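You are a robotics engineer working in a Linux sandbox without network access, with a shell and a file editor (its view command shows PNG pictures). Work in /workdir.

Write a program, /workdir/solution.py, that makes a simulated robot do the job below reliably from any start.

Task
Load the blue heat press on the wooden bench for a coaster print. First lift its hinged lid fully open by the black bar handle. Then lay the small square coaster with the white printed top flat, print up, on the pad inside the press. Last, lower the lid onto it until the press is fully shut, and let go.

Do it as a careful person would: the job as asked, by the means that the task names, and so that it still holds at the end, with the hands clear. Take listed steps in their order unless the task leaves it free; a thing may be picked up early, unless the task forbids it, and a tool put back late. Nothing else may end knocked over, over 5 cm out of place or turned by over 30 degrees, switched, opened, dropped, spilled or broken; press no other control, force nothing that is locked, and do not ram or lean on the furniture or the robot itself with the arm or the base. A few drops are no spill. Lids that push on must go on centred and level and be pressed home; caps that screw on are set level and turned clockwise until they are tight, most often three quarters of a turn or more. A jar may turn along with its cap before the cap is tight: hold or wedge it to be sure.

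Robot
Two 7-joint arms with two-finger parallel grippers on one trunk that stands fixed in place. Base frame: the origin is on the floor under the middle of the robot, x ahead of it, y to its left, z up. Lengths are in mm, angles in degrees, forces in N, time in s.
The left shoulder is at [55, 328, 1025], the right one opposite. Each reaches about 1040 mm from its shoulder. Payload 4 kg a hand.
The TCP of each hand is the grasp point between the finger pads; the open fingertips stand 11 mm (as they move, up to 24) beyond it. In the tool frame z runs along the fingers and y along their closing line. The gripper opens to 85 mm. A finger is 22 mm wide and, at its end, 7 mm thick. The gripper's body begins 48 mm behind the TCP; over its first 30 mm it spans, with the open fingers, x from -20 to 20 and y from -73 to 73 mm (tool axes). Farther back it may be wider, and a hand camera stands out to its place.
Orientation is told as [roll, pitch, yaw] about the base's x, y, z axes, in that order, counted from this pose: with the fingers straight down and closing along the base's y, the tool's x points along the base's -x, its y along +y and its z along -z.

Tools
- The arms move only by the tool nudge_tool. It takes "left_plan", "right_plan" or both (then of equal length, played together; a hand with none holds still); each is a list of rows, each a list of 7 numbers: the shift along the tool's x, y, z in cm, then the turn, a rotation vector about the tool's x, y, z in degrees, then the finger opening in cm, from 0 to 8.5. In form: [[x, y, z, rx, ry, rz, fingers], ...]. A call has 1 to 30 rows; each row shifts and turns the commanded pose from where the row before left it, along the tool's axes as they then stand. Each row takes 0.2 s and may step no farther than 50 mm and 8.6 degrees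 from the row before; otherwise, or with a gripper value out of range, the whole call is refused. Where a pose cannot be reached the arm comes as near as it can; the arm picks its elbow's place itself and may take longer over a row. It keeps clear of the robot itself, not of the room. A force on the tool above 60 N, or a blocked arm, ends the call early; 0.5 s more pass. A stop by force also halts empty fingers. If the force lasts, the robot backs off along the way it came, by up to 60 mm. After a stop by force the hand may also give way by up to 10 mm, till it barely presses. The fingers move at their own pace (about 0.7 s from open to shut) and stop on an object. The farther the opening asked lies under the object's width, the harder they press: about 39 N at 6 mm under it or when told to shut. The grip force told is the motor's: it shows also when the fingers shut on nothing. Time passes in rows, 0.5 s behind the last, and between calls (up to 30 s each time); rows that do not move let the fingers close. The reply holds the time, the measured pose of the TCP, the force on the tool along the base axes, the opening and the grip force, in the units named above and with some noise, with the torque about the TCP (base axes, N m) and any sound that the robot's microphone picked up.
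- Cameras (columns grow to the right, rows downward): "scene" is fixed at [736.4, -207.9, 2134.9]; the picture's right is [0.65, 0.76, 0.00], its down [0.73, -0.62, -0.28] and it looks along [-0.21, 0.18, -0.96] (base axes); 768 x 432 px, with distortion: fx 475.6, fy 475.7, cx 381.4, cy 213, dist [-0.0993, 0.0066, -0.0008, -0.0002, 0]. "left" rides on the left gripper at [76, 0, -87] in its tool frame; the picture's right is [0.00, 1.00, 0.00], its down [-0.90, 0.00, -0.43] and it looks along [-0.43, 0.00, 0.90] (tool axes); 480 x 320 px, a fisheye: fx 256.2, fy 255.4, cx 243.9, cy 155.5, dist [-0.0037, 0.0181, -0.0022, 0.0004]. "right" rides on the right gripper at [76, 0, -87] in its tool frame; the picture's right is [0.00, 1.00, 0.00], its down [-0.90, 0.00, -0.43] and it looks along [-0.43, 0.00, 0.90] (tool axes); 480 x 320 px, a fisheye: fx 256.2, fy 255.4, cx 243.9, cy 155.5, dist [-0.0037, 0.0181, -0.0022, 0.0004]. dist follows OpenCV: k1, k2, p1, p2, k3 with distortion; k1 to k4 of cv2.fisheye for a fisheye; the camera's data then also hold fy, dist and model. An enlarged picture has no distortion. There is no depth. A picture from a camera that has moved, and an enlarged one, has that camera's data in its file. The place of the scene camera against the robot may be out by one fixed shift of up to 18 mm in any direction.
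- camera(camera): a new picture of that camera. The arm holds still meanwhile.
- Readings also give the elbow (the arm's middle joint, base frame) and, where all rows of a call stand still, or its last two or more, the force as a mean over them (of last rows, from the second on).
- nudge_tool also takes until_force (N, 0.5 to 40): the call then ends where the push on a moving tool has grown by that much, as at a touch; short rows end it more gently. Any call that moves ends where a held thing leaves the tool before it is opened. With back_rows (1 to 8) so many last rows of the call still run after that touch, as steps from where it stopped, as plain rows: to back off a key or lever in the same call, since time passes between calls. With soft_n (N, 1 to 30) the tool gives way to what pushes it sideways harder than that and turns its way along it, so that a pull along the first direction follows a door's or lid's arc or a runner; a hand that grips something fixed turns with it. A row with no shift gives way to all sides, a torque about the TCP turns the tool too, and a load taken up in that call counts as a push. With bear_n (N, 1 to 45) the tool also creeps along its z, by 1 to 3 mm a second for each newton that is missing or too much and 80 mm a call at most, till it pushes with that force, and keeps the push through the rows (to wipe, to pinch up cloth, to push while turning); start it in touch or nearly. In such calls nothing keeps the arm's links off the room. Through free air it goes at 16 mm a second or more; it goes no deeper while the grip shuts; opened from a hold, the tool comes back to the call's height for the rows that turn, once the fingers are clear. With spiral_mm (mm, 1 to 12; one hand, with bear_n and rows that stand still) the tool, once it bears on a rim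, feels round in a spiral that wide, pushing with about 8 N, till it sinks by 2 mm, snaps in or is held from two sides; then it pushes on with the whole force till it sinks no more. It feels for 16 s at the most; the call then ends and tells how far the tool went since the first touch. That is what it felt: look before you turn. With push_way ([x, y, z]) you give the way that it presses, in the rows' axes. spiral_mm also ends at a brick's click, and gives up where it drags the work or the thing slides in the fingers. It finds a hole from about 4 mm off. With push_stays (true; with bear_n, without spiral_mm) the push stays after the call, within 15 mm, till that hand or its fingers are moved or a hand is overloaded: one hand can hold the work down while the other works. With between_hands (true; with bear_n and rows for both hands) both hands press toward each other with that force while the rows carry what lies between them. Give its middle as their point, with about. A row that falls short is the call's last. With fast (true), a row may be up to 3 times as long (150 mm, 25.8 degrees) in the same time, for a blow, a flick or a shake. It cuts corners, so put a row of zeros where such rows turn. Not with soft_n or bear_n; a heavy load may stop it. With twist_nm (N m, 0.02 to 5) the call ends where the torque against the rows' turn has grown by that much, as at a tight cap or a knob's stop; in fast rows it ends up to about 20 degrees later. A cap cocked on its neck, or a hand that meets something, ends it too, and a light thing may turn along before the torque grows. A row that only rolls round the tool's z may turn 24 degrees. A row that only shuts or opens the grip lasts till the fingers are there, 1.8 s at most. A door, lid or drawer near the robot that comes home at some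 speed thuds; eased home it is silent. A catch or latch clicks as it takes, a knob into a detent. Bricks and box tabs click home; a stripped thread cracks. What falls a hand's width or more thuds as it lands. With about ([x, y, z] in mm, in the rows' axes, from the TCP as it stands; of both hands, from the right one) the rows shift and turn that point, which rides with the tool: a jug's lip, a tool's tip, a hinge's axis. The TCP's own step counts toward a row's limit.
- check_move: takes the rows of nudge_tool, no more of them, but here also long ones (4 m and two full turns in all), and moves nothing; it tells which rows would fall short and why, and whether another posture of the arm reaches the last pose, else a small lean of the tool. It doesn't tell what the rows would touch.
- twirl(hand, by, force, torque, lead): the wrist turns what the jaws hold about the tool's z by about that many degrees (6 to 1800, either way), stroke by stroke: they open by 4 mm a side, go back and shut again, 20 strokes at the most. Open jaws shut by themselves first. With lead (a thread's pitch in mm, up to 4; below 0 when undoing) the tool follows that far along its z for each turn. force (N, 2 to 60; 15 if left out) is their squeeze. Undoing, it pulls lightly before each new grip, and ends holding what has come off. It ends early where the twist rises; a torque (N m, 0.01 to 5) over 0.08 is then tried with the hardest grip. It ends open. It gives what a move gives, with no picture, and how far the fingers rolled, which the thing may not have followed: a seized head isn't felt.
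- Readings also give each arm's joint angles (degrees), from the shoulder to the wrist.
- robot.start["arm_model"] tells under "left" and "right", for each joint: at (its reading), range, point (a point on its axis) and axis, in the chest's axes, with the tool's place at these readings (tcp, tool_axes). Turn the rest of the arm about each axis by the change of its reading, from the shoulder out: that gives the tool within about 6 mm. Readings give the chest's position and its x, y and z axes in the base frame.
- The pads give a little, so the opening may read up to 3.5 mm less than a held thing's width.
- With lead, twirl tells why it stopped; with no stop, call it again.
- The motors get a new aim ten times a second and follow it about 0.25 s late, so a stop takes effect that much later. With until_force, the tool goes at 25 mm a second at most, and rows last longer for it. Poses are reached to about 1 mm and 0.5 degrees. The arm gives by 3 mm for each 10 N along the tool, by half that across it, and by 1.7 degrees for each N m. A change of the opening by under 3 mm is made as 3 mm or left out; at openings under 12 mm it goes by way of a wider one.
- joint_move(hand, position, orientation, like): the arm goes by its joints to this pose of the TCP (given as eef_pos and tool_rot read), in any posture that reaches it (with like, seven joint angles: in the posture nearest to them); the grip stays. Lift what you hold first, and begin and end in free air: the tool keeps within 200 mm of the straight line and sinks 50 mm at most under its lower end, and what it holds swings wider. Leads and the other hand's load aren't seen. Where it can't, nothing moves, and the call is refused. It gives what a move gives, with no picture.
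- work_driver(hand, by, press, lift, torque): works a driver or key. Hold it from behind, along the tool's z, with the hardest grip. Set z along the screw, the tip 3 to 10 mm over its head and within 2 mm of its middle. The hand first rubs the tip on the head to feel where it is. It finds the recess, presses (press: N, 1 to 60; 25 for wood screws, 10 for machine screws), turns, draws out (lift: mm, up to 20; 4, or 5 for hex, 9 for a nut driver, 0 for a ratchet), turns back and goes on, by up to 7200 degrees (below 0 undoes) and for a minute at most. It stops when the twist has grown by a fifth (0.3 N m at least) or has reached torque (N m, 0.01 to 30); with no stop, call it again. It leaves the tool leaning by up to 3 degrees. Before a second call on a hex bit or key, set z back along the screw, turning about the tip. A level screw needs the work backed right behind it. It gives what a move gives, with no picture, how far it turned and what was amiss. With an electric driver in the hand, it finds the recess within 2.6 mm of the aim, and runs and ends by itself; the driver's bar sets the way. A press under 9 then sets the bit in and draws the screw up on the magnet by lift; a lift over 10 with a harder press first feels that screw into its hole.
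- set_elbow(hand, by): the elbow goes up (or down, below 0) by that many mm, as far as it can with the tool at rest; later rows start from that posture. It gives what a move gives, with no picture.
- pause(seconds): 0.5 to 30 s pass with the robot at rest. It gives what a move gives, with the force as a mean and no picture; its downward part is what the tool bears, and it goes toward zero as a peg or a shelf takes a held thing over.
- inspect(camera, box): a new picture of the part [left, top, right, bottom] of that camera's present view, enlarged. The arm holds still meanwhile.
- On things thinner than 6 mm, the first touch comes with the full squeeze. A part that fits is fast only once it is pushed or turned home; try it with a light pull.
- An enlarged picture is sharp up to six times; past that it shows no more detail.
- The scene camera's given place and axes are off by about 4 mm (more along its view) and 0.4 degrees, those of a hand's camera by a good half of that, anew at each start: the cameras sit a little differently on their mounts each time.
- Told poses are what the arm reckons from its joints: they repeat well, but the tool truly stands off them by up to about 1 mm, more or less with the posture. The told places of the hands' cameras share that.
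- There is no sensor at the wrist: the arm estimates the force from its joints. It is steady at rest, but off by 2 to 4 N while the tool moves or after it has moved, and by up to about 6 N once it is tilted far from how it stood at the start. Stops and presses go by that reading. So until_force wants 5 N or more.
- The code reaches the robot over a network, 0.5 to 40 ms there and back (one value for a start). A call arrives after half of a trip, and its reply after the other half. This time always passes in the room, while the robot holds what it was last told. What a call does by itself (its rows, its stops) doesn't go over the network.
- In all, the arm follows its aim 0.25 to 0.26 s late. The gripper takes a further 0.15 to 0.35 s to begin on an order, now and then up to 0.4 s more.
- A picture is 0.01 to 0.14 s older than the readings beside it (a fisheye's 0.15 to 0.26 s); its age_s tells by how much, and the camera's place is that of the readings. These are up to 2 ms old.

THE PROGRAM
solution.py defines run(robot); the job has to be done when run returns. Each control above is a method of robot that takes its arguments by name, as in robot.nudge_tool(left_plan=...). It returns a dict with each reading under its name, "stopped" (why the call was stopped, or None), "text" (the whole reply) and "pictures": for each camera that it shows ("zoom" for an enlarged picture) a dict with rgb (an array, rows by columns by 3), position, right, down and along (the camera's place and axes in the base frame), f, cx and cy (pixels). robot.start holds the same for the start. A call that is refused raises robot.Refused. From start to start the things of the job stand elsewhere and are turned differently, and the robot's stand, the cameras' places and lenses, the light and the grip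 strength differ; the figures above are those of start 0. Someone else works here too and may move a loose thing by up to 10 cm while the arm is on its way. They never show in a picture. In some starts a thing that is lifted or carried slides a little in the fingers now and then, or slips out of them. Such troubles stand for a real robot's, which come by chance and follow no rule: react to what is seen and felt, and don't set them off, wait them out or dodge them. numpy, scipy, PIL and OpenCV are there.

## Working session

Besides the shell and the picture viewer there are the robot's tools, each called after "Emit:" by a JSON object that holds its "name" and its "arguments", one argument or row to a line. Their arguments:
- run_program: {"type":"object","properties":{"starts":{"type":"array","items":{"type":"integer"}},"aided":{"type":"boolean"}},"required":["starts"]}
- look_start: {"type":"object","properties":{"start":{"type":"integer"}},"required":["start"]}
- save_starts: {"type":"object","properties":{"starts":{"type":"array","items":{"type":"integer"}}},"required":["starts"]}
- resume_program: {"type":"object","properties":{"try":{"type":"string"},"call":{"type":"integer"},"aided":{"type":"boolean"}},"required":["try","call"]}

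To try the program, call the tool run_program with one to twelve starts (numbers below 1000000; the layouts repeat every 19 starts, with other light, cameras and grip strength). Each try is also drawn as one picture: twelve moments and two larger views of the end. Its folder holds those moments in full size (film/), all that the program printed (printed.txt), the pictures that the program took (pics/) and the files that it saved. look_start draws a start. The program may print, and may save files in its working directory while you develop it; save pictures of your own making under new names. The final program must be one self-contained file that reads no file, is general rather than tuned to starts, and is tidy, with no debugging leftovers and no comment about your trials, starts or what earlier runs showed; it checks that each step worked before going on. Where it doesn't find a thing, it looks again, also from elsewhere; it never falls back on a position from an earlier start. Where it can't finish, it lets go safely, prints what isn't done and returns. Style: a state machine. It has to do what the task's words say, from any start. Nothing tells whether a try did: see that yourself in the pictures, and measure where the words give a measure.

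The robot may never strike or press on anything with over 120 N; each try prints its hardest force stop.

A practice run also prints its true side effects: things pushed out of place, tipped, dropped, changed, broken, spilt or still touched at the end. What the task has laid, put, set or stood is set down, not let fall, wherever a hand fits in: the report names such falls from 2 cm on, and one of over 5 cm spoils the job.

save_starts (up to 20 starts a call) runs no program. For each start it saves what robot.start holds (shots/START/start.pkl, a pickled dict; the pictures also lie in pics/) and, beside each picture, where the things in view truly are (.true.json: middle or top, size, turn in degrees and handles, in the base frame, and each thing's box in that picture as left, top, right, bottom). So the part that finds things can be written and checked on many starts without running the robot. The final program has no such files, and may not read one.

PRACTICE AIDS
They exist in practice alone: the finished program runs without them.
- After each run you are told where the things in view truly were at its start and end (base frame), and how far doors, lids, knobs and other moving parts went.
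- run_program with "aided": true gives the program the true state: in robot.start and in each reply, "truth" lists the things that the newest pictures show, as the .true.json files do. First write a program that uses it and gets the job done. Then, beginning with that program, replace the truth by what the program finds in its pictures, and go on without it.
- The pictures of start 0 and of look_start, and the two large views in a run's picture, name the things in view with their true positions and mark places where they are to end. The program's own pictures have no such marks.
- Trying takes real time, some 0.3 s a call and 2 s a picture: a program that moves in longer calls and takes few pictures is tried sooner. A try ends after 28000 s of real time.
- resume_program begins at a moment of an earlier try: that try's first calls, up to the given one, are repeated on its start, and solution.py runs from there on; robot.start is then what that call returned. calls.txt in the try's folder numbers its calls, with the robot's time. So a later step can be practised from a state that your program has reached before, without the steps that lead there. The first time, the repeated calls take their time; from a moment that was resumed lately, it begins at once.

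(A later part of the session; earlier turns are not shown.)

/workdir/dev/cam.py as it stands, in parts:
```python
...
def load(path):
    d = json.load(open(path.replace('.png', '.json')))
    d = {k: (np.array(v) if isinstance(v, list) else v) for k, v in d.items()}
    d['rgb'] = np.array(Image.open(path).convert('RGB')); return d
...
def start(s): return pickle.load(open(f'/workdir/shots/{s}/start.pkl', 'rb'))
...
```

```bash
cd /workdir; cat dev/p2.py; cat dev/p3.py
```

```text
# ---------------------------------------------------------------- arms

class Trouble(Exception):
    """A step that cannot be done."""


def hand(heading, pitch, roll):
    """Tool axes for fingers pitched down from a heading; at roll 0 the camera is on top, at 90 on the right."""
    return yawed(heading) @ pitched(pitch) @ np.column_stack([UP, -LEFT, AHEAD]) @ yawed(roll)


def turn_between(a, b):
    return Rotation.from_matrix(a.T @ b).as_rotvec(degrees=True)


class Arm:
    """One arm, moved to poses of the base frame. aim and aim_axes are its commanded pose."""

    def __init__(self, robot, side):
        self.robot, self.side = robot, side
        model = robot.start["arm_model"][side]
        self.shoulder = np.add(model["point"][1], robot.start["chest position"])
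        self.hand_length = np.linalg.norm(np.subtract(model["point"][5], model["tcp"]))
        self.opening = OPEN
        self.read(robot.start)
        self.aim, self.aim_axes = self.position, self.axes
        self.home = self.position + 150 * UP
        self.mount_error = find_mount_error(View(robot.start["pictures"][side]), self.position, self.axes, self.width)

    def read(self, reply):
        self.position = np.array(reply[self.side + "_eef_pos"], float)
        self.axes = Rotation.from_euler("xyz", reply[self.side + "_tool_rot"], degrees=True).as_matrix() @ TOOL_DOWN
        self.force = np.array(reply[self.side + "_force"], float)
        self.width = reply[self.side + "_gripper_width"]
        self.stopped, self.text = reply["stopped"], reply["text"]

    def look(self):
        return View(self.robot.camera(camera=self.side)["pictures"][self.side], self.width, self.mount_error)

    def follow(self, poses, step=40.0, turn=7.0, **guards):
        """Moves through (position, axes) pairs; tells whether the hand got to the last one."""
        waypoints = []
        position, axes = self.aim, self.aim_axes
        for goal, goal_axes in poses:
            rotation = turn_between(axes, goal_axes)
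            count = int(max(np.linalg.norm(goal - position) / step, np.linalg.norm(rotation) / turn)) + 1
            for share in np.arange(1, count + 1) / count:
                waypoints.append((position + share * (goal - position),
                                  axes @ Rotation.from_rotvec(share * rotation, degrees=True).as_matrix()))
            position, axes = waypoints[-1]
        return all(self.send(waypoints[i:i + 30], guards) for i in range(0, len(waypoints), 30))

    def send(self, waypoints, guards):
        rows = []
        position, axes = self.aim, self.aim_axes
        for goal, goal_axes in waypoints:
            rows.append(np.r_[(goal - position) @ axes / 10, turn_between(axes, goal_axes), self.opening / 10].tolist())
            position, axes = goal, goal_axes
        self.read(self.robot.nudge_tool(**{self.side + "_plan": rows}, **guards))
        return self.settle(position, axes)

    def is_at(self, position, axes):
        give = np.linalg.norm(self.force)
        return (np.linalg.norm(self.position - position) < 5 + 0.4 * give
                and np.linalg.norm(turn_between(self.axes, axes)) < 3 + 0.1 * give)

    def settle(self, position, axes):
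        """Tells whether the last move got to this pose, and notes where the next one starts."""
        arrived = not self.stopped
        if arrived and not self.is_at(position, axes):
            LOG(self, 'SHORT', self.position - position, turn_between(self.axes, axes))
            self.read(self.robot.pause(seconds=1.0))
            arrived = self.is_at(position, axes)
            LOG(self, 'SHORT2', self.position - position, turn_between(self.axes, axes))
        self.aim, self.aim_axes = (position, axes) if arrived else (self.position, self.axes)
        return arrived

    def go(self, position, axes=None, **how):
        return self.follow([(position, self.aim_axes if axes is None else axes)], **how)

    def shift(self, by, **how):
        return self.go(self.aim + by, **how)

    def rise_to(self, height):
        return self.aim[2] > height - 2 or self.shift((height - self.aim[2]) * UP)

    def fingers(self, opening):
        if opening != self.opening:
            self.opening = opening
            self.shift(np.zeros(3))

    def raise_elbow(self):
        self.read(self.robot.set_elbow(hand=self.side, by=300))

    def wrist_offset(self, position, axes):
        """Where the wrist is, from the shoulder, with the tool in this pose."""
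        return position - self.hand_length * axes[:, 2] - self.shoulder

    def swing(self, position, axes, posture):
        """Goes by the joints to a pose, in the posture nearest to the given one; tells whether it did."""
        angles = Rotation.from_matrix(axes @ TOOL_DOWN.T).as_euler("xyz", degrees=True)
        try:
            self.read(self.robot.joint_move(hand=self.side, position=position.tolist(),
                                            orientation=angles.tolist(), like=posture))
        except self.robot.Refused:
            return False
        return self.settle(position, axes)


# ---------------------------------------------------------------- sliding on the bench

# The shut hand as balls in the tool frame: middle and radius of knuckles, body and camera.
HAND_BALLS = (((0, 45, -50), 22), ((0, -45, -50), 22), ((0, 0, -110), 45), ((76, 0, -87), 28))
FINGERTIP = 24.0
COASTER_RADIUS = 71.0
TOUCH_INSET = 16.0


class Room:
    """How far each place of the bench is from anything that stands on it, in the frame of its edge."""

    CELL = 5.0
    XS, YS = np.arange(-200, 600, CELL), np.arange(-700, 700, CELL)

    def __init__(self, views, edge, coaster):
        self.edge = edge
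        local = grid(self.XS, self.YS)
        points = to_base(edge, local)
        free = (local[..., 0] < 10) | (np.abs(to_local(coaster, points)[..., :2]).max(-1) < PRINT_HALF + 10)
        usual = (np.abs(local[..., 0] - 150) < 130) & (np.linalg.norm(points - coaster[:3], axis=-1) < 250)
        for view in views:
            colours = view.colours(points)
            warm = usual & (colours @ WARM > 0.3)
            if warm.any():
                off = colours - np.median(colours[warm], axis=0)
                free |= (np.abs(off @ WARM) < 0.2) & (np.abs(off @ RED) < 0.12) & (np.abs(off[..., 0]) < 0.7)
        speck = cv2.getStructuringElement(cv2.MORPH_ELLIPSE, (7, 7))
        blocked = cv2.morphologyEx((~free).astype(np.uint8), cv2.MORPH_OPEN, speck)
        self.distance = self.CELL * cv2.distanceTransform(1 - blocked, cv2.DIST_L2, 5)

    def gap(self, places, axes):
        """The least gap round the coaster at places, and round a hand with these axes that presses on it."""
        tool = places + TOUCH_INSET * AHEAD
        to_edge = yawed(self.edge[3]).T @ axes
        balls = [(places, COASTER_RADIUS)] + [(tool + to_edge @ middle, radius) for middle, radius in HAND_BALLS]
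        gaps = []
        for middles, radius in balls:
            i = np.clip((middles[..., 0] - self.XS[0]) / self.CELL + 0.5, 0, len(self.XS) - 1).astype(int)
            j = np.clip((middles[..., 1] - self.YS[0]) / self.CELL + 0.5, 0, len(self.YS) - 1).astype(int)
            gaps.append(self.distance[i, j] - radius)
        return np.array(gaps)

    def crowding(self, places, axes):
        return ((np.maximum(40 - self.gap(places, axes), 0) / 12) ** 2).sum(0)

    def leg_cost(self, a, b, axes):
        places = a[..., None, :] + np.linspace(0.05, 0.95, 10)[:, None] * (b - a)[..., None, :]
        return np.linalg.norm(b - a, axis=-1) * (1 + self.crowding(places, axes).mean(-1))

    def route(self, start, goals, axes):
        """The cost and the first stop of the best way, of one or two legs, from start to one of the goals."""
        inland = grid(np.arange(30, max(start[0], 150) + 40, 20), start[1] + np.arange(-240, 241, 20))
        stops = np.vstack([goals, inland.reshape(-1, 3)])
        first = self.leg_cost(start * (1, 1, 0), stops, axes) + 15 * (np.arange(len(stops)) >= len(goals))
        second = self.leg_cost(stops[:, None], goals[None], axes) + 60 * self.crowding(goals, axes)
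        second[:len(goals)][~np.eye(len(goals), dtype=bool)] = np.inf
        costs = first + second.min(1) + 60 * self.crowding(start, axes)
        return costs.min(), stops[costs.argmin()]


# ---------------------------------------------------------------- the job

UPRIGHT_POSTURE = [0.0, 10.0, 0.0, 85.0, 0.0, 70.0, -15.0]
PINCH_POSTURE = [-70.0, 30.0, -10.0, 120.0, -60.0, 90.0, -85.0]

# The fingers cage the bar at a slant, beside its middle, so the knuckles stay off the rising lid.
BAR_GRIP = BAR - 40 * LEFT
BAR_PITCH, BAR_ROLL, BAR_WIDE, BAR_CAGED = 32.0, -40.0, 82.0, 63.0
# The way in to the bar, as (short of it, above it): the lower knuckle has to pass over the lid's edge.
BAR_ENTRY = ((90, 12), (32, 12), (10, 3))
BAR_SEAT = (4, 1)
WRIST_REACH = 716.0
# Places of the right hand in the press's frame.
OVER_LID, OVER_PAD, CLEAR_OF_LID = (-230, 0, 380), (-270, 20, 350), (-250, -40, 505)
PAD_MIDDLE = np.array([-48.0, 0.0, PAD_TOP + THICKNESS])

# The coaster is pinched with its middle INSET inside the bench's edge and LEAD ahead of the fingertips.
INSET, LEAD = 11.0, 25.0
PINCH_HEADING, PINCH_OPENING, PINCH_STANDOFF = -65.0, 30.0, 65.0
OFF_PAD = (35.0, 55.0, 0.0)
HOVER, CARRY, HIGH = 190.0, 215.0, 330.0


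def need(condition, trouble):
    if not condition:
        raise Trouble(trouble)


class Job:
    """The state machine. Each state does a step, checks it and returns the next state."""

    def __init__(self, robot):
        self.robot = robot
        self.left, self.right = Arm(robot, "left"), Arm(robot, "right")
        self.press = self.pad = self.edge = self.coaster = self.grasp = None
        self.lid = 0.0
        self.views = []
        self.undone = ["open the lid", "lay the coaster on the pad", "shut the lid"]

    def run(self):
        state, visits = self.get_ready, {}
        try:
            while state:
                visits[state] = visits.get(state, 0) + 1
                limit = 5 if state in (self.locate_press, self.open_lid, self.shut_lid) else 12
                need(visits[state] <= limit, f"the step '{state.__name__}' keeps failing")
                LOG(self, state)
                state = state()
        except (Trouble, self.robot.Refused) as trouble:
            self.let_go()
            print(f"Not done: {', '.join(self.undone)} ({trouble}).")
        else:
            print("Done: the coaster lies on the pad and the press is shut.")

    def finished(self, step):
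        if step in self.undone:
            self.undone.remove(step)

    # ------------------------------------------------------------ the press and its lid

    def get_ready(self):
        self.press = find_press(View(self.robot.start["pictures"]["scene"]))
        for arm in (self.left, self.right):
            self.go_home(arm)
        return self.locate_press

    def go_home(self, arm):
        arm.rise_to(arm.home[2])
        need(arm.swing(arm.home, hand(0, 65, 0), UPRIGHT_POSTURE), f"the {arm.side} arm cannot turn upright")

    def locate_press(self):
        arm = self.right
        for aside in (0, 250, -250):
            if self.press is None:
                arm.go(arm.home + (60, aside, 80), hand(0, 55, 0))
                self.press = find_press(arm.look())
        need(self.press is not None, "the press is not in sight")
        arm.go(to_base(self.press, OVER_LID), hand(self.press[3], 55, 0))
        self.press = find_press(arm.look())
        return self.locate_press if self.press is None else self.measure_hinge

    def measure_hinge(self):
        self.face_bar()
        self.press = refit_press(self.right.look(), self.press)
        return self.locate_press if self.press is None else self.open_lid

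    def open_lid(self):
        self.turn_lid(LID_OPEN)
        if self.lid < LID_OPEN - 1.5:
            return self.open_lid
        self.finished("open the lid")
        self.pad = self.press
        self.clear_lid()
        return self.check_pad

    def shut_lid(self):
        if self.lid > LID_OPEN / 2:
            self.clear_lid()
        clicked = self.turn_lid(0.0)
        if self.lid > (1.5 if clicked else 0.6):
            return self.shut_lid
        self.finished("shut the lid")
        self.right.shift(100 * UP - 40 * AHEAD)
        return None

    def bar_pose(self, angle, way=BAR_SEAT):
        """The tool's pose at the bar. The hand steepens as the lid rises, as far as the reach allows."""
        top = to_base(self.press, on_lid(BAR_GRIP, LID_OPEN))
        for steepest in range(40, 24, -1):
            if np.linalg.norm(self.right.wrist_offset(top, hand(self.press[3], steepest, 0))) < WRIST_REACH:
                break
        pitch = BAR_PITCH + (steepest - BAR_PITCH) * angle / LID_OPEN
        position = on_lid(BAR_GRIP, angle) + pitched(pitch) @ (-way[0], 0, way[1])
        return to_base(self.press, position), hand(self.press[3], pitch, BAR_ROLL)

    def face_bar(self):
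        self.right.opening = BAR_WIDE
        self.right.go(*self.bar_pose(self.lid, BAR_ENTRY[0]))

    def clear_lid(self):
        self.right.go(to_base(self.press, CLEAR_OF_LID), hand(self.press[3], BAR_PITCH, BAR_ROLL))

    def read_lid(self):
        """Measures the lid's angle from where the right hand is, else from higher up."""
        angle = find_lid_angle(self.right.look(), self.press)
        if angle is None:
            self.clear_lid()
            angle = find_lid_angle(self.right.look(), self.press)
        need(angle is not None, "the lid's handle is not in sight")
        self.lid = angle
        LOG(self, 'lid', round(angle, 2))

    def turn_lid(self, stop):
        """Leads the lid by its bar up to the stop at this angle and lets go; tells whether it clicked."""
        arm = self.right
        self.face_bar()
        self.read_lid()
        clicked = False
        if self.cage_bar():
            sense = 1 if stop > 0 else -1
            near = sense * max(sense * self.lid, sense * stop - 4)
            if arm.follow([self.bar_pose(angle) for angle in np.linspace(self.lid, near, 29)[1:]]):
                LOG(self, 'near')
                arm.follow([self.bar_pose(angle) for angle in np.linspace(near, stop + 4.5 * sense, 22)[1:]],
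                           until_force=12)
                clicked = "click" in arm.text
                LOG(self, 'stop', clicked)
        self.leave_bar()
        self.read_lid()
        return clicked

    def cage_bar(self):
        """Slips the fingers round the bar and narrows them; tells whether they sit freely on it."""
        arm = self.right
        arm.follow([self.bar_pose(self.lid, way) for way in BAR_ENTRY[:2]], step=15)
        if not arm.go(*self.bar_pose(self.lid, BAR_ENTRY[2]), step=3, until_force=25):
            return False
        LOG(self, 'entered')
        arm.opening = BAR_CAGED
        arrived = arm.go(*self.bar_pose(self.lid), step=2)
        LOG(self, 'caged')
        return arrived and np.linalg.norm(arm.force) < 30

    def leave_bar(self):
        arm = self.right
        ahead = arm.aim_axes[:, 2]
        above = np.cross(ahead, yawed(self.press[3]) @ LEFT)
        ways = np.subtract(BAR_ENTRY[::-1], BAR_SEAT)
        poses = [(arm.aim - short * ahead + over * above, arm.aim_axes) for short, over in ways]
        arm.opening = BAR_WIDE
        arm.follow(poses[:1], step=2)
        LOG(self, 'opened')
        arm.follow(poses[1:], step=12)

    # ------------------------------------------------------------ finding the coaster

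    def watch_pad(self):
        """A picture of the pad from the right hand; it also renews the pad's pose."""
        self.right.opening = OPEN
        self.right.go(to_base(self.press, OVER_PAD), hand(self.press[3], 55, 0))
        view = self.right.look()
        pad = refit_pad(view, self.pad)
        if pad is not None:
            self.pad = pad
        LOG(self, 'pad', pad)
        return view

    def check_pad(self):
        coaster = find_coaster(self.watch_pad(), moved(self.pad, PAD_MIDDLE), 170)
        LOG(self, 'on pad', coaster)
        if coaster is None:
            return self.survey
        self.coaster = coaster
        if np.linalg.norm(to_local(self.pad, coaster[:3]) - PAD_MIDDLE) > 20:
            return self.centre
        self.finished("lay the coaster on the pad")
        return self.shut_lid

    def survey(self):
        """Looks down on the bench beside the press for the coaster, the bench's edge and what stands there."""
        self.left.opening = OPEN
        self.left.rise_to(self.pad[2] + HIGH - 40)
        self.views = []
        for aside in (430, 700, 280):
            self.left.go(to_base(self.pad, (-255, aside, HIGH - 40)), hand(self.pad[3], 65, 0))
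            view = self.left.look()
            self.views.append(view)
            self.edge = find_bench_edge(view, moved(self.pad, (-300, aside, 0)), 90)
            self.coaster = find_coaster(view, moved(self.pad, (-100, aside, THICKNESS)), 360)
            LOG(self, 'edge', self.edge, 'coaster', self.coaster)
            if self.edge is not None and self.coaster is not None:
                return self.inspect
        need(self.coaster is not None, "the coaster is not in sight")
        raise Trouble("the bench's edge is not in sight")

    def inspect(self):
        """Looks at the coaster from right above it."""
        arm = self.left
        arm.opening = SHUT
        arm.rise_to(self.edge[2] + HOVER)
        arm.go(self.coaster[:3] + HOVER * UP, self.upright(0))
        view = arm.look()
        coaster = find_coaster(view, self.coaster, 130)
        LOG(self, 'coaster', coaster)
        if coaster is None:
            return self.survey
        self.coaster = coaster
        self.views.append(view)
        place = to_local(self.edge, coaster[:3])
        if place[0] < 40:
            edge = find_bench_edge(view, moved(self.edge, place[1] * LEFT), 12)
            self.edge = self.edge if edge is None else edge
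            LOG(self, 'edge', edge)
        return self.pinch if self.overhangs(5) else self.slide

    # ------------------------------------------------------------ sliding the coaster

    def upright(self, yaw):
        """The left hand upright over the coaster, camera toward yaw, leaning out as far as the reach needs."""
        outward = (self.coaster[:3] - self.left.shoulder) * (1, 1, 0)
        lean = np.arcsin(np.clip((np.linalg.norm(outward) - 560) / self.left.hand_length, 0, 0.6))
        return Rotation.from_rotvec(lean * np.cross(unit(outward), UP)).as_matrix() @ hand(yaw, 90, 0)

    def pinch_pose(self, place):
        """The tool's pose for pinching a coaster at this place of the edge's frame, fingertips off the bench."""
        along = yawed(PINCH_HEADING) @ AHEAD
        tip_x = -17.0
        tip_y = place[1] - (LEAD - along[0] * (place[0] - tip_x)) / along[1]
        position = to_base(self.edge, np.array([tip_x, tip_y, THICKNESS / 2]) - FINGERTIP * along)
        return position, hand(self.edge[3] + PINCH_HEADING, 0, 90)

    def wrist_room(self, place):
        """How far the wrist stays from the shoulder while the coaster is lifted from this place."""
        wrist = self.left.wrist_offset(*self.pinch_pose(place))
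        return np.hypot(wrist[0], wrist[1]) if wrist[1] > 100 else 0

    def pinch_places(self):
        places = grid([INSET], np.arange(-500, 500, 10))[0]
        places = np.array([place for place in places if 300 < self.wrist_room(place) < 470])
        need(len(places), "the bench's edge is out of reach")
        return places

    def overhangs(self, slack):
        place = to_local(self.edge, self.coaster[:3])
        return abs(place[0] - INSET) < slack and 292 < self.wrist_room(place) < 490

    def press_on(self, arm, spot, axes):
        """Sets the shut fingertips on a spot with a light push; gives the height at which they touched, or None."""
        lowest = FINGERTIP * axes[:, 2] - (11 * abs(axes[2, 0]) + 7 * abs(axes[2, 1])) * UP
        if not arm.go(spot - lowest + 14 * UP, axes, step=25):
            return None
        arm.shift(-26 * UP, step=2, until_force=6)
        if not arm.stopped:
            return None
        height = arm.position[2] + lowest[2]
        arm.shift(-3 * UP)
        LOG(self, 'touch', round(height, 1))
        return height

    def finger_offset(self, arm):
        """Where the fingertips stand on the coaster, from its middle."""
        return (arm.position + FINGERTIP * arm.axes[:, 2] - self.coaster[:3]) * (1, 1, 0)

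    def slide(self):
        """Draws the coaster under the fingertips round what is in the way, until it overhangs the edge."""
        arm, inward = self.left, yawed(self.edge[3]) @ AHEAD
        room, goals = Room(self.views, self.edge, self.coaster), self.pinch_places()
        start = to_local(self.edge, self.coaster[:3])
        yaw = min(range(-105, 106, 15), key=lambda yaw: room.route(start, goals, self.upright(yaw))[0] + abs(yaw) / 2)
        axes = self.upright(yaw)
        LOG(self, 'yaw', yaw, room.gap(start, axes), room=room)
        spot = self.coaster[:3] + TOUCH_INSET * inward
        arm.go(spot + HOVER * UP, axes)
        top = self.press_on(arm, spot, axes)
        for _ in range(0 if top is None else 6):
            coaster = find_coaster(arm.look(), self.coaster, 40)
            LOG(self, 'coaster', coaster)
            if coaster is None:
                break
            self.coaster = coaster
            offset = self.finger_offset(arm)
            if np.linalg.norm(offset) > 34:
                break
            self.set_bench_height(top - THICKNESS)
            if self.overhangs(2) or offset @ inward < 0:
                break
            place = to_local(self.edge, coaster[:3])
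            leg = (to_base(self.edge, room.route(place, goals, axes)[1]) - coaster[:3]) * (1, 1, 0)
            leg *= min(1, 150 / np.linalg.norm(leg))
            LOG(self, 'leg', leg, 'offset', offset)
            self.coaster[:3] += leg
            if not arm.shift(leg, step=10):
                break
        self.lift_fingers(arm)
        return self.inspect

    def set_bench_height(self, height):
        self.pad = np.r_[self.pad[:2], height, self.pad[3]]
        self.edge[2], self.coaster[2] = height, height + THICKNESS

    def lift_fingers(self, arm):
        arm.shift(12 * UP, step=4)

    def centre(self):
        """Draws the coaster from the pad's rim to its middle with the right hand's fingertips."""
        arm, axes = self.right, hand(self.pad[3], 55, 0)
        middle = to_base(self.pad, PAD_MIDDLE)
        spot = self.coaster[:3] + TOUCH_INSET * unit(middle - self.coaster[:3])
        arm.opening = SHUT
        arm.go(spot - 110 * axes[:, 2], axes)
        top = self.press_on(arm, spot, axes)
        for _ in range(0 if top is None else 3):
            coaster = find_coaster(arm.look(), self.coaster, 40)
            LOG(self, 'coaster', coaster)
            if coaster is None:
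                break
            self.coaster = coaster
            leg = (middle - coaster[:3]) * (1, 1, 0)
            if np.linalg.norm(leg) < 6 or np.linalg.norm(self.finger_offset(arm)) > 40:
                break
            self.coaster[:3] += leg
            if not arm.shift(leg, step=8):
                break
        self.lift_fingers(arm)
        arm.shift(-110 * axes[:, 2])
        return self.check_pad

    # ------------------------------------------------------------ carrying the coaster

    def holding(self):
        return self.grasp is not None and 1.5 < self.left.width < THICKNESS + 4

    def pinch(self):
        arm = self.left
        position, axes = self.pinch_pose(to_local(self.edge, self.coaster[:3]))
        standoff = position - PINCH_STANDOFF * axes[:, 2]
        arm.opening = PINCH_OPENING
        arm.rise_to(self.edge[2] + HIGH)
        need(arm.swing(standoff + HIGH * UP, axes, PINCH_POSTURE), "the left hand cannot turn level")
        LOG(self, 'swung')
        arm.go(standoff + 140 * UP)
        seen = find_coaster(arm.look(), self.coaster, 40)
        LOG(self, 'seen', seen)
        if seen is None or np.linalg.norm(seen[:3] - self.coaster[:3]) > 15:
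            return self.withdraw
        if not arm.go(standoff, step=20):
            return self.withdraw
        LOG(self, 'standoff')
        arm.go(position, step=5, until_force=8)
        LOG(self, 'in')
        self.grasp = arm.aim, axes
        arm.fingers(SHUT)
        if self.holding():
            return self.carry
        self.release(standoff - position)
        return self.withdraw

    def carry(self):
        """Lifts the coaster straight up and brings it over the pad's left rim."""
        arm = self.left
        offset = (self.coaster[:3] - arm.aim) @ arm.aim_axes * (1, 0, 1)
        axes = hand(self.pad[3] - 90, 0, 90)
        over = to_base(self.pad, (PAD_MIDDLE[0], PAD[3], PAD_TOP + 30)) - axes @ offset
        high = self.edge[2] + CARRY
        legs = [(arm.aim + 20 * UP, arm.aim_axes, 7), (np.append(arm.aim[:2], high), arm.aim_axes, 25),
                (np.append(over[:2], high), axes, 25), (over, axes, 20)]
        for position, leg_axes, step in legs:
            if position is over:
                arm.raise_elbow()
                LOG(self, 'elbow')
            arrived = arm.go(position, leg_axes, step=step)
            LOG(self, 'leg')
            if not self.holding():
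                return self.withdraw
            need(arrived or arm.go(position, leg_axes, step=step), "the left hand cannot reach the pad")
        self.coaster = np.append(over + axes @ offset + THICKNESS / 2 * UP, self.coaster[3] - 90 - PINCH_HEADING)
        return self.lay

    def lay(self):
        """Sets the coaster on the pad, its middle inside the rim and the fingers outside."""
        arm = self.left
        coaster = find_coaster(self.watch_pad(), self.coaster, 60)
        LOG(self, 'in hand', coaster)
        arm.shift(np.zeros(3))
        if not self.holding():
            return self.withdraw
        need(coaster is not None, "the coaster is not seen in the hand")
        lead = (coaster[:3] - arm.position) @ arm.axes[:, 2] - FINGERTIP
        place = to_base(self.pad, (PAD_MIDDLE[0], PAD[3] - max(lead - 8, 12), PAD_TOP + THICKNESS))
        arm.shift(place - coaster[:3] + 8 * UP, step=10)
        arm.shift(-8.5 * UP, step=2, until_force=6)
        LOG(self, 'down', round(lead, 1))
        self.release(yawed(self.pad[3]) @ OFF_PAD)
        return self.withdraw

    def release(self, retreat):
        self.grasp = None
        self.left.fingers(22.0)
        self.left.shift(retreat, step=15)
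        LOG(self, 'released')

    def withdraw(self):
        """Takes the empty left hand up, away from the press and upright again."""
        arm = self.left
        self.grasp = None
        arm.rise_to(self.edge[2] + HIGH)
        arm.go(np.append(arm.home[:2], arm.aim[2]))
        LOG(self, 'back')
        self.go_home(arm)
        return self.check_pad

    def let_go(self):
        """Puts a held coaster back where it was taken. Every other state ends with its hand free."""
        if self.holding():
            position, axes = self.grasp
            self.left.rise_to(self.edge[2] + CARRY)
            self.left.go(np.append(position[:2], self.left.aim[2]), axes, step=25)
            self.left.go(position, step=5, until_force=8)
            self.release(-PINCH_STANDOFF * axes[:, 2])
            self.left.rise_to(self.edge[2] + CARRY)


def run(robot):
    Job(robot).run()
```

```bash
cd /workdir; ls runs; ls runs/018* ; d=$(ls -d runs/018*/*2* | head -5); echo $d; cat dev/summ.py; cat dev/off.py
```

```text
002_start4
003_start11
003_start4
004_start11
005_start4
006_start4
007_start4
008_start4
009_start4
010_start0
010_start10
010_start13
010_start14
010_start2
010_start6
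011_start0
011_start2
012_start0
012_start4
013_start0
013_start4
014_start0
015_start0
016_start0
016_start4
017_start1
017_start10
017_start2
017_start3
017_start5
017_start6
017_start7
017_start8
017_start9
018_start11
018_start12
018_start13
018_start14
018_start2
018_start3
018_start5
018_start6
019_start12
runs/018_start11:
calls.txt
film
film.png
log.txt
pics
printed.txt
room1.png
solution.py

runs/018_start12:
calls.txt
film
film.png
log.txt
pics
printed.txt
room1.png
solution.py

runs/018_start13:
calls.txt
film
film.png
log.txt
pics
printed.txt
room1.png
solution.py

runs/018_start14:
calls.txt
film
film.png
log.txt
pics
printed.txt
room1.png
solution.py

runs/018_start2:
calls.txt
film
film.png
log.txt
pics
printed.txt
room1.png
room2.png
solution.py

runs/018_start3:
calls.txt
film
film.png
log.txt
pics
printed.txt
room1.png
solution.py

runs/018_start5:
calls.txt
film
film.png
log.txt
pics
printed.txt
room1.png
solution.py

runs/018_start6:
calls.txt
film
film.png
log.txt
pics
printed.txt
room1.png
solution.py
runs/018_start2/room2.png
# short summary of runs
import sys,re,os
for d in sys.argv[1:]:
    L=open(d+'/log.txt').read().split('\n')
    lid=[l.split()[1] for l in L if l.startswith('lid ')]
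    warn=[l.strip()[:60] for l in L if (l.startswith('     !') and 'force on the tool changed' not in l and 'row 1' not in l[-6:]) or l.startswith('SHORT') or ' None' in l and not l.startswith('on pad')]
    f=lambda k:[int(sum(int(v)**2 for v in re.search(r'F\[(.*?)\]',l)[1].split())**.5) for l in L if l.startswith(k) and ' F[' in l]
    print(d.split('/')[-1],'lid',' '.join(lid),'entered',f('entered'),'caged',f('caged'),'maxF',max(f('')),'gap',[min(map(float,re.search(r'\[(.*?)\]',l)[1].split())) for l in L if l.startswith('yaw')],'lead',[l.split()[1] for l in L if l.startswith('down')],'legs',sum(l.startswith('leg [') for l in L),warn)
# offline helpers: calibrated views of a run
import sys,glob,re,json; sys.path.insert(0,'/workdir/dev')
import numpy as np, cam, cv2
exec(open('/workdir/dev/p1.py').read()); exec(open('/workdir/dev/p2.py').read())
np.set_printoptions(suppress=True,precision=1)
CA=np.array([[0,1,0],[-.902,0,-.431],[-.431,0,.902]]); CP=np.array([75.7,0,-86.3])
def tool(V): A=V.axes.T@CA; return V.eye-A@CP,A
def views(r,side):
    fs=sorted(glob.glob(f'{r}/pics/*_{side}.png')); V=View(cam.load(fs[0])); e=find_mount_error(V,*tool(V),85.2)
    return [(f,cam.load(f),e) for f in fs]
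def draw(V,outline,S=1,col=(0,255,0),im=None):
    if im is None: im=cv2.resize(V.lens['rgb'][...,::-1],None,fx=S,fy=S,interpolation=cv2.INTER_CUBIC)
    for p in (V.pixels(outline[0])+.5)*S-.5: cv2.circle(im,tuple(p.round().astype(int)),1,col,-1)
    return im
```

```bash
cd /workdir; cat runs/018_start2/printed.txt | cut -c1-600; sed -n '/^pinch/,$p' runs/018_start2/log.txt | cut -c1-220; tail -30 runs/018_start2/calls.txt | cut -c1-200; ls runs/018_start2/pics | grep png
```

```text
Not done: lay the coaster on the pad, shut the lid (the coaster is not in sight).
get_ready locate_press measure_hinge open_lid check_pad survey inspect slide inspect slide inspect pinch carry withdraw check_pad survey
pinch | t103 l p[418 251 1094] F[-1 -3 2] w0.0 q[-28 12 -50 88 10 84 -23] 
swung | t112 l p[352 346 1231] F[0 -4 4] w29.9 q[-100 20 -49 116 -61 102 -141] 
seen [416.2 251.3 903.1 22.6] | t113 l p[353 346 1040] F[1 -3 3] w29.9 q[-89 49 -39 127 -48 76 -117] 
standoff | t115 l p[352 346 900] F[2 -3 4] w29.9 q[-84 70 -30 123 -41 64 -104] 
in | t119 l p[380 288 901] F[0 -2 3] w29.9 q[-79 74 -35 128 -50 53 -98] 
carry | t120 l p[380 288 902] F[0 -2 7] w5.3 q[-79 74 -35 128 -50 53 -98] 
leg | t121 l p[380 288 921] F[0 -4 2] w4.8 q[-80 71 -37 130 -51 54 -100] 
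leg | t123 l p[380 288 1113] F[3 -4 0] w4.8 q[-90 38 -53 130 -60 73 -124] 
     ! t126 heard: thud / stopped in row 11 (left hand): the held thing left the tool; the commanded pose is now the measured one
leg | t126 l p[540 78 1114] F[0 -3 2] w0.0 q[-41 50 -55 106 -72 53 -132] stopped in row 11 (left hand): the held thing left the tool; the comma
withdraw | t126 l p[540 78 1114] F[0 -3 2] w0.0 q[-41 50 -55 106 -72 53 -132] stopped in row 11 (left hand): the held thing left the tool; the comma
back | t130 l p[373 336 1229] F[0 -2 3] w0.0 q[-88 34 -58 104 -53 98 -151] 
check_pad | t139 l p[374 336 1280] F[-1 -3 4] w0.0 q[-9 -14 -4 80 -3 89 4] 
pad [700.3 -249.2 898.1 -0.0] | t140 r p[431 -227 1249] F[-2 0 2] w85.1 q[-15 -14 -29 90 2 68 -16] 
on pad None | t140 r p[431 -227 1249] F[-2 0 2] w85.1 q[-15 -14 -29 90 2 68 -16] 
survey | t140 r p[431 -227 1249] F[-2 0 2] w85.1 q[-15 -14 -29 90 2 68 -16] 
edge [407.2 180.9 898.1 0.0] coaster None | t142 l p[446 180 1188] F[2 -3 3] w85.1 q[-1 -2 -30 87 11 73 -30] 
edge [405.2 450.9 898.1 -0.0] coaster None | t145 l p[445 450 1188] F[0 -3 2] w85.1 q[-18 -4 6 90 -10 72 26] 
edge [407.2 30.9 898.1 0.1] coaster None | t150 l p[446 32 1188] F[0 -3 2] w85.1 q[22 14 -38 72 30 83 -58] 
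40 93.0 s nudge_tool
41 93.1 s camera
42 96.9 s nudge_tool
43 96.9 s camera
44 98.4 s nudge_tool
45 99.7 s nudge_tool
46 103.4 s nudge_tool
47 103.4 s camera
48 104.9 s nudge_tool
49 111.6 s joint_move
50 113.2 s nudge_tool
51 113.2 s camera
52 115.4 s nudge_tool
53 118.7 s nudge_tool
54 120.1 s nudge_tool
55 121.2 s nudge_tool
56 123.3 s nudge_tool
57 126.0 s nudge_tool
58 127.3 s nudge_tool
59 129.6 s nudge_tool
60 130.5 s nudge_tool
61 139.3 s joint_move
62 140.1 s nudge_tool
63 140.1 s camera
64 142.1 s nudge_tool
65 142.1 s camera
66 145.3 s nudge_tool
67 145.4 s camera
68 149.5 s nudge_tool
69 149.5 s camera
000_left.png
000_right.png
000_scene.png
009_right.png
012_right.png
014_right.png
025_right.png
029_right.png
031_left.png
034_left.png
040_left.png
045_left.png
051_left.png
054_left.png
056_left.png
061_left.png
067_left.png
082_right.png
084_left.png
086_left.png
089_left.png
```

View /workdir/runs/018_start2/film.png

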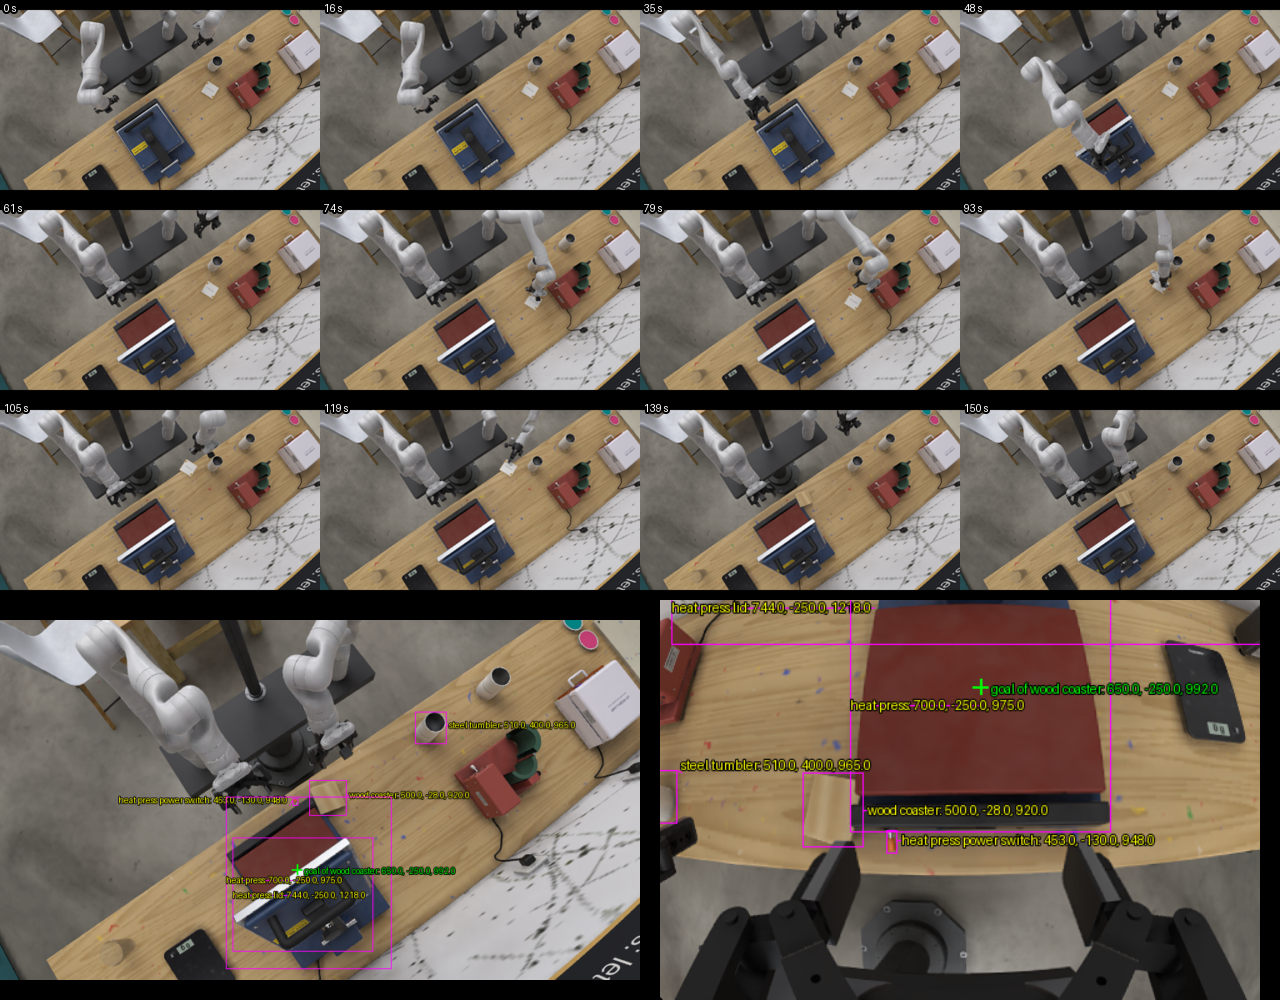

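```bash
cd /workdir; cat dev/mont.py; python3 - <<'E'
import cv2,numpy as np
a=cv2.imread('runs/018_start2/pics/084_left.png'); b=cv2.imread('runs/018_start2/pics/031_left.png'); c=cv2.imread('runs/018_start2/pics/089_left.png')
la=np.log(cv2.GaussianBlur(a.astype(np.float32),(0,0),1)+8); lb=np.log(cv2.GaussianBlur(b.astype(np.float32),(0,0),1)+8)
d=np.clip((la-lb)*300+128,0,255).astype(np.uint8)
lc=np.log(cv2.GaussianBlur(c.astype(np.float32),(0,0),1)+8)
w=np.clip((lc[...,2]-lc[...,0]-0.5)*400+128,0,255).astype(np.uint8)
w=cv2.cvtColor(w,cv2.COLOR_GRAY2BGR)
m=np.vstack([np.hstack([a,d]),np.hstack([c,w])])
cv2.imwrite('/tmp/m.png',cv2.resize(m,None,fx=1.5,fy=1.5,interpolation=cv2.INTER_CUBIC))
E
```

```text
import sys
from PIL import Image
# usage: mont.py out cols height files...
out, cols, h = sys.argv[1], int(sys.argv[2]), int(sys.argv[3])
ims = [Image.open(f).convert('RGB') for f in sys.argv[4:]]
ims = [i.resize((int(i.width * h / i.height), h), Image.LANCZOS) for i in ims]
rows = [ims[i:i + cols] for i in range(0, len(ims), cols)]
W = max(sum(i.width for i in r) for r in rows)
M = Image.new('RGB', (W, h * len(rows)))
for y, r in enumerate(rows):
    x = 0
    for i in r: M.paste(i, (x, y * h)); x += i.width
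M.save(out)
```

View /tmp/m.png

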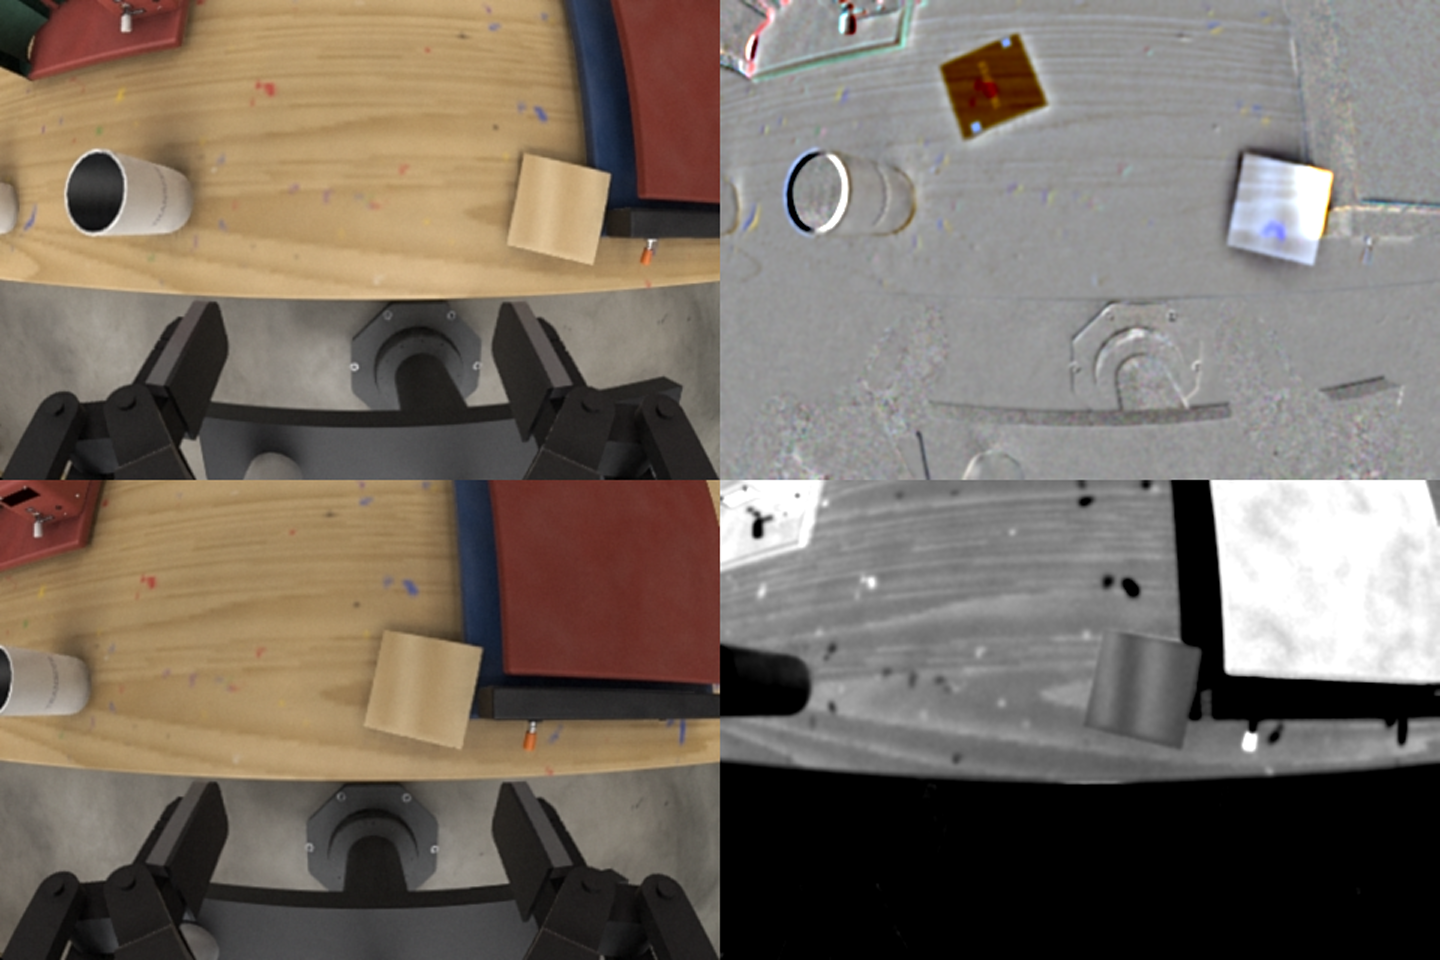

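```bash
cd /workdir; grep -h -B1 -A1 "^SHORT" runs/018_*/log.txt | cut -c1-200 | head -50; cat dev/ed.py; cat dev/kin.py; cat dev/clear.py; python3 - <<'E'
import pickle
s=pickle.load(open('/workdir/shots/0/start.pkl','rb'))
print(s['arm_model']['left'])
E
tail -5 runs/018_start12/log.txt | cut -c1-250; tail -3 runs/018_start12/calls.txt
```

```text
centre | t123 r p[381 -175 1251] F[0 0 -1] w85.2 q[-15 -19 -36 90 2 72 -23] 
SHORT [4.5 4.7 0.5] [-0.0 -0.7 -0.6] | t126 r p[543 -72 1087] F[0 0 -1] w0.0 q[1 21 -54 93 53 60 -73] 
SHORT2 [4.6 4.7 0.5] [-0.0 -0.8 -0.6] | t127 r p[543 -72 1087] F[0 0 -1] w0.0 q[1 21 -54 93 53 59 -73] 
     ! t131 stopped in row 11 (right hand): the force on the tool changed by as much as was asked; the commanded pose now lies on the row's line, as far along as the tool got
--
centre | t123 r p[481 -179 1252] F[3 -1 -2] w85.2 q[-42 -6 -63 81 7 68 -23] 
SHORT [2.5 3.3 5.2] [-0.3 -0.5 -0.4] | t128 r p[693 -76 1042] F[2 0 -2] w0.0 q[4 39 -48 74 60 58 -63] 
SHORT2 [2.3 2.8 5.6] [-0.4 -0.6 -0.4] | t129 r p[693 -77 1043] F[2 0 -2] w0.0 q[4 39 -48 75 60 58 -63] 
check_pad | t132 r p[630 -76 1143] F[3 1 -4] w0.0 q[2 29 -54 72 52 68 -58] 
--
entered | t158 r p[806 -236 1372] F[-9 1 -2] w84.3 q[0 36 -41 25 43 69 23] 
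SHORT [-14.9 10.0 7.6] [-2.3 -0.4 1.3] | t160 r p[800 -230 1371] F[-32 6 -3] w67.9 q[0 36 -45 25 46 70 24] 
SHORT2 [-14.9 10.0 7.6] [-2.3 -0.4 1.3] | t161 r p[800 -230 1371] F[-32 6 -3] w67.9 q[0 36 -45 25 46 70 24] 
caged | t161 r p[800 -230 1371] F[-32 6 -3] w67.9 q[0 36 -45 25 46 70 24] 
SHORT [12.3 -10.6 -7.8] [1.8 0.6 -0.9] | t163 r p[808 -241 1368] F[-9 -3 -5] w84.0 q[-1 36 -44 26 47 69 23] 
SHORT2 [16.7 -10.7 -8.6] [2.5 0.6 -1.3] | t164 r p[813 -241 1367] F[0 0 -3] w82.2 q[0 37 -43 26 48 68 22] 
opened | t164 r p[813 -241 1367] F[0 0 -3] w82.2 q[0 37 -43 26 48 68 22] 
def edit(f,pairs):
    p=open(f).read()
    for a,b in pairs:
        assert p.count(a)==1,(f,p.count(a),a)
        p=p.replace(a,b)
    open(f,'w').write(p)
import numpy as np
from scipy.spatial.transform import Rotation as Rot
from scipy.optimize import least_squares
from cam import start
from base import *
M = start(0)['arm_model']; CH = np.array([0, 0, 1024.8])
def fk(side, q, full=False):
    m = M[side]; R = np.eye(3); t = np.zeros(3); pts = []
    for a, p, ax, v in zip(m['at'], m['point'], m['axis'], q):
        p = np.array(p); pts.append(R @ p + t + CH)
        Ri = Rot.from_rotvec(unit(ax) * np.radians(v - a)).as_matrix()
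        t = t + R @ (p - Ri @ p); R = R @ Ri
    P = R @ np.array(m['tcp']) + t + CH; Q = R @ np.array(m['tool_axes']).T
    return (P, Q, pts) if full else (P, Q)
def ik(side, P, Q, q0, w=0.02):
    lo, hi = np.array(M[side]['range']).T
    def f(q):
        p, R = fk(side, q)
        return np.r_[p - P, 5 * Rot.from_matrix(R.T @ Q).as_rotvec(degrees=True), w * (q - q0)]
    s = least_squares(f, np.clip(q0, lo + 1, hi - 1), bounds=(lo, hi), max_nfev=60)
    return s.x, np.linalg.norm(s.fun[:6])
def all_ik(side, P, Q, n=30, seed=0):
    rng = np.random.default_rng(seed); lo, hi = np.array(M[side]['range']).T; out = []
    for i in range(n):
        q, e = ik(side, np.array(P, float), Q, rng.uniform(lo, hi), 0.002)
        if e < 1: out.append((min((q - lo).min(), (hi - q).min()), q, fk(side, q, True)[2][3]))
    return sorted(out, key=lambda a: -a[0])
def pitched(yaw, pitch):
    y, p = np.radians([yaw, pitch]); return np.array([np.cos(y) * np.cos(p), np.sin(y) * np.cos(p), -np.sin(p)])
# least distance from the left arm's link axes to the tumbler's top, per logged line
import sys, re; sys.path.insert(0,'/workdir/dev')
import numpy as np, kin, cam
for d in sys.argv[1:]:
    s=int(d.rstrip('/').split('start')[-1]); pv=cam.things(s%19)['heat press lid']['pivot']; T=np.array([pv[0]-360,pv[1]+650])
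    out=[]
    for l in open(d+'/log.txt'):
        m=re.search(r'\| t(\d+) l .* q\[(.*?)\]',l)
        if not m: continue
        P,Q,pts=kin.fk('left',np.array(m[2].split(),float),True)
        best=[]
        for a,b in ((pts[3],pts[5]),(pts[5],P-100*Q[:,2])):
            X=np.linspace(a,b,40); h=np.maximum(np.linalg.norm(X[:,:2]-T,axis=1)-36,0); v=np.maximum(X[:,2]-1030,0); best.append(np.hypot(h,v).min())
        out.append((round(min(best)),l.split()[0],m[1],'fore' if best[0]<best[1] else 'hand',pts[3].round().tolist()))
    print(d,sorted(out)[:3])
{'at': [-106.58, -14.57, -83.31, 89.71, -14.5, 91.97, -156.98], 'range': [[-175.0, 175.0], [-126.0, 126.0], [-175.0, 175.0], [2.0, 145.0], [-175.0, 175.0], [-117.0, 117.0], [-175.0, 175.0]], 'point': [[60.0, 330.0, -128.4], [54.8, 328.5, 0.0], [63.8, 275.9, 203.6], [81.4, 219.5, 405.6], [275.6, 295.2, 411.2], [373.2, 336.4, 414.8], [373.2, 336.1, 247.3]], 'axis': [[0.0, 0.0, -1.0], [-0.9584, -0.2853, 0.0], [0.0718, -0.2411, 0.9678], [-0.3859, 0.8881, 0.2498], [0.9201, 0.3902, 0.0341], [-0.3904, 0.9206, -0.0004], [-0.0001, -0.0005, -1.0]], 'slides': [False, False, False, False, False, False, False], 'tcp': [373.2, 336.1, 105.3], 'tool_axes': [[-1.0, 0.0006, 0.0001], [0.0006, 1.0, -0.0005], [-0.0001, -0.0005, -1.0]]}
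in hand [653.0 -44.4 1024.3 -42.0] | t112 r p[431 -177 1252] F[-1 1 -1] w85.3 q[-30 -14 -48 86 1 70 -20] 
down 29.3 | t116 l p[635 -10 994] F[0 1 -1] w4.8 q[-1 61 -7 78 -88 83 -131] 
released | t119 l p[670 46 994] F[-2 1 -1] w22.1 q[-5 64 -6 69 -85 88 -137] 
withdraw | t119 l p[670 46 994] F[-2 1 -1] w22.1 q[-5 64 -6 69 -85 88 -137] 
back | t123 l p[373 335 1230] F[0 2 0] w22.1 q[-72 31 -39 98 -55 111 -147] 
58 120.6 s nudge_tool
59 123.3 s nudge_tool
60 124.3 s nudge_tool
```

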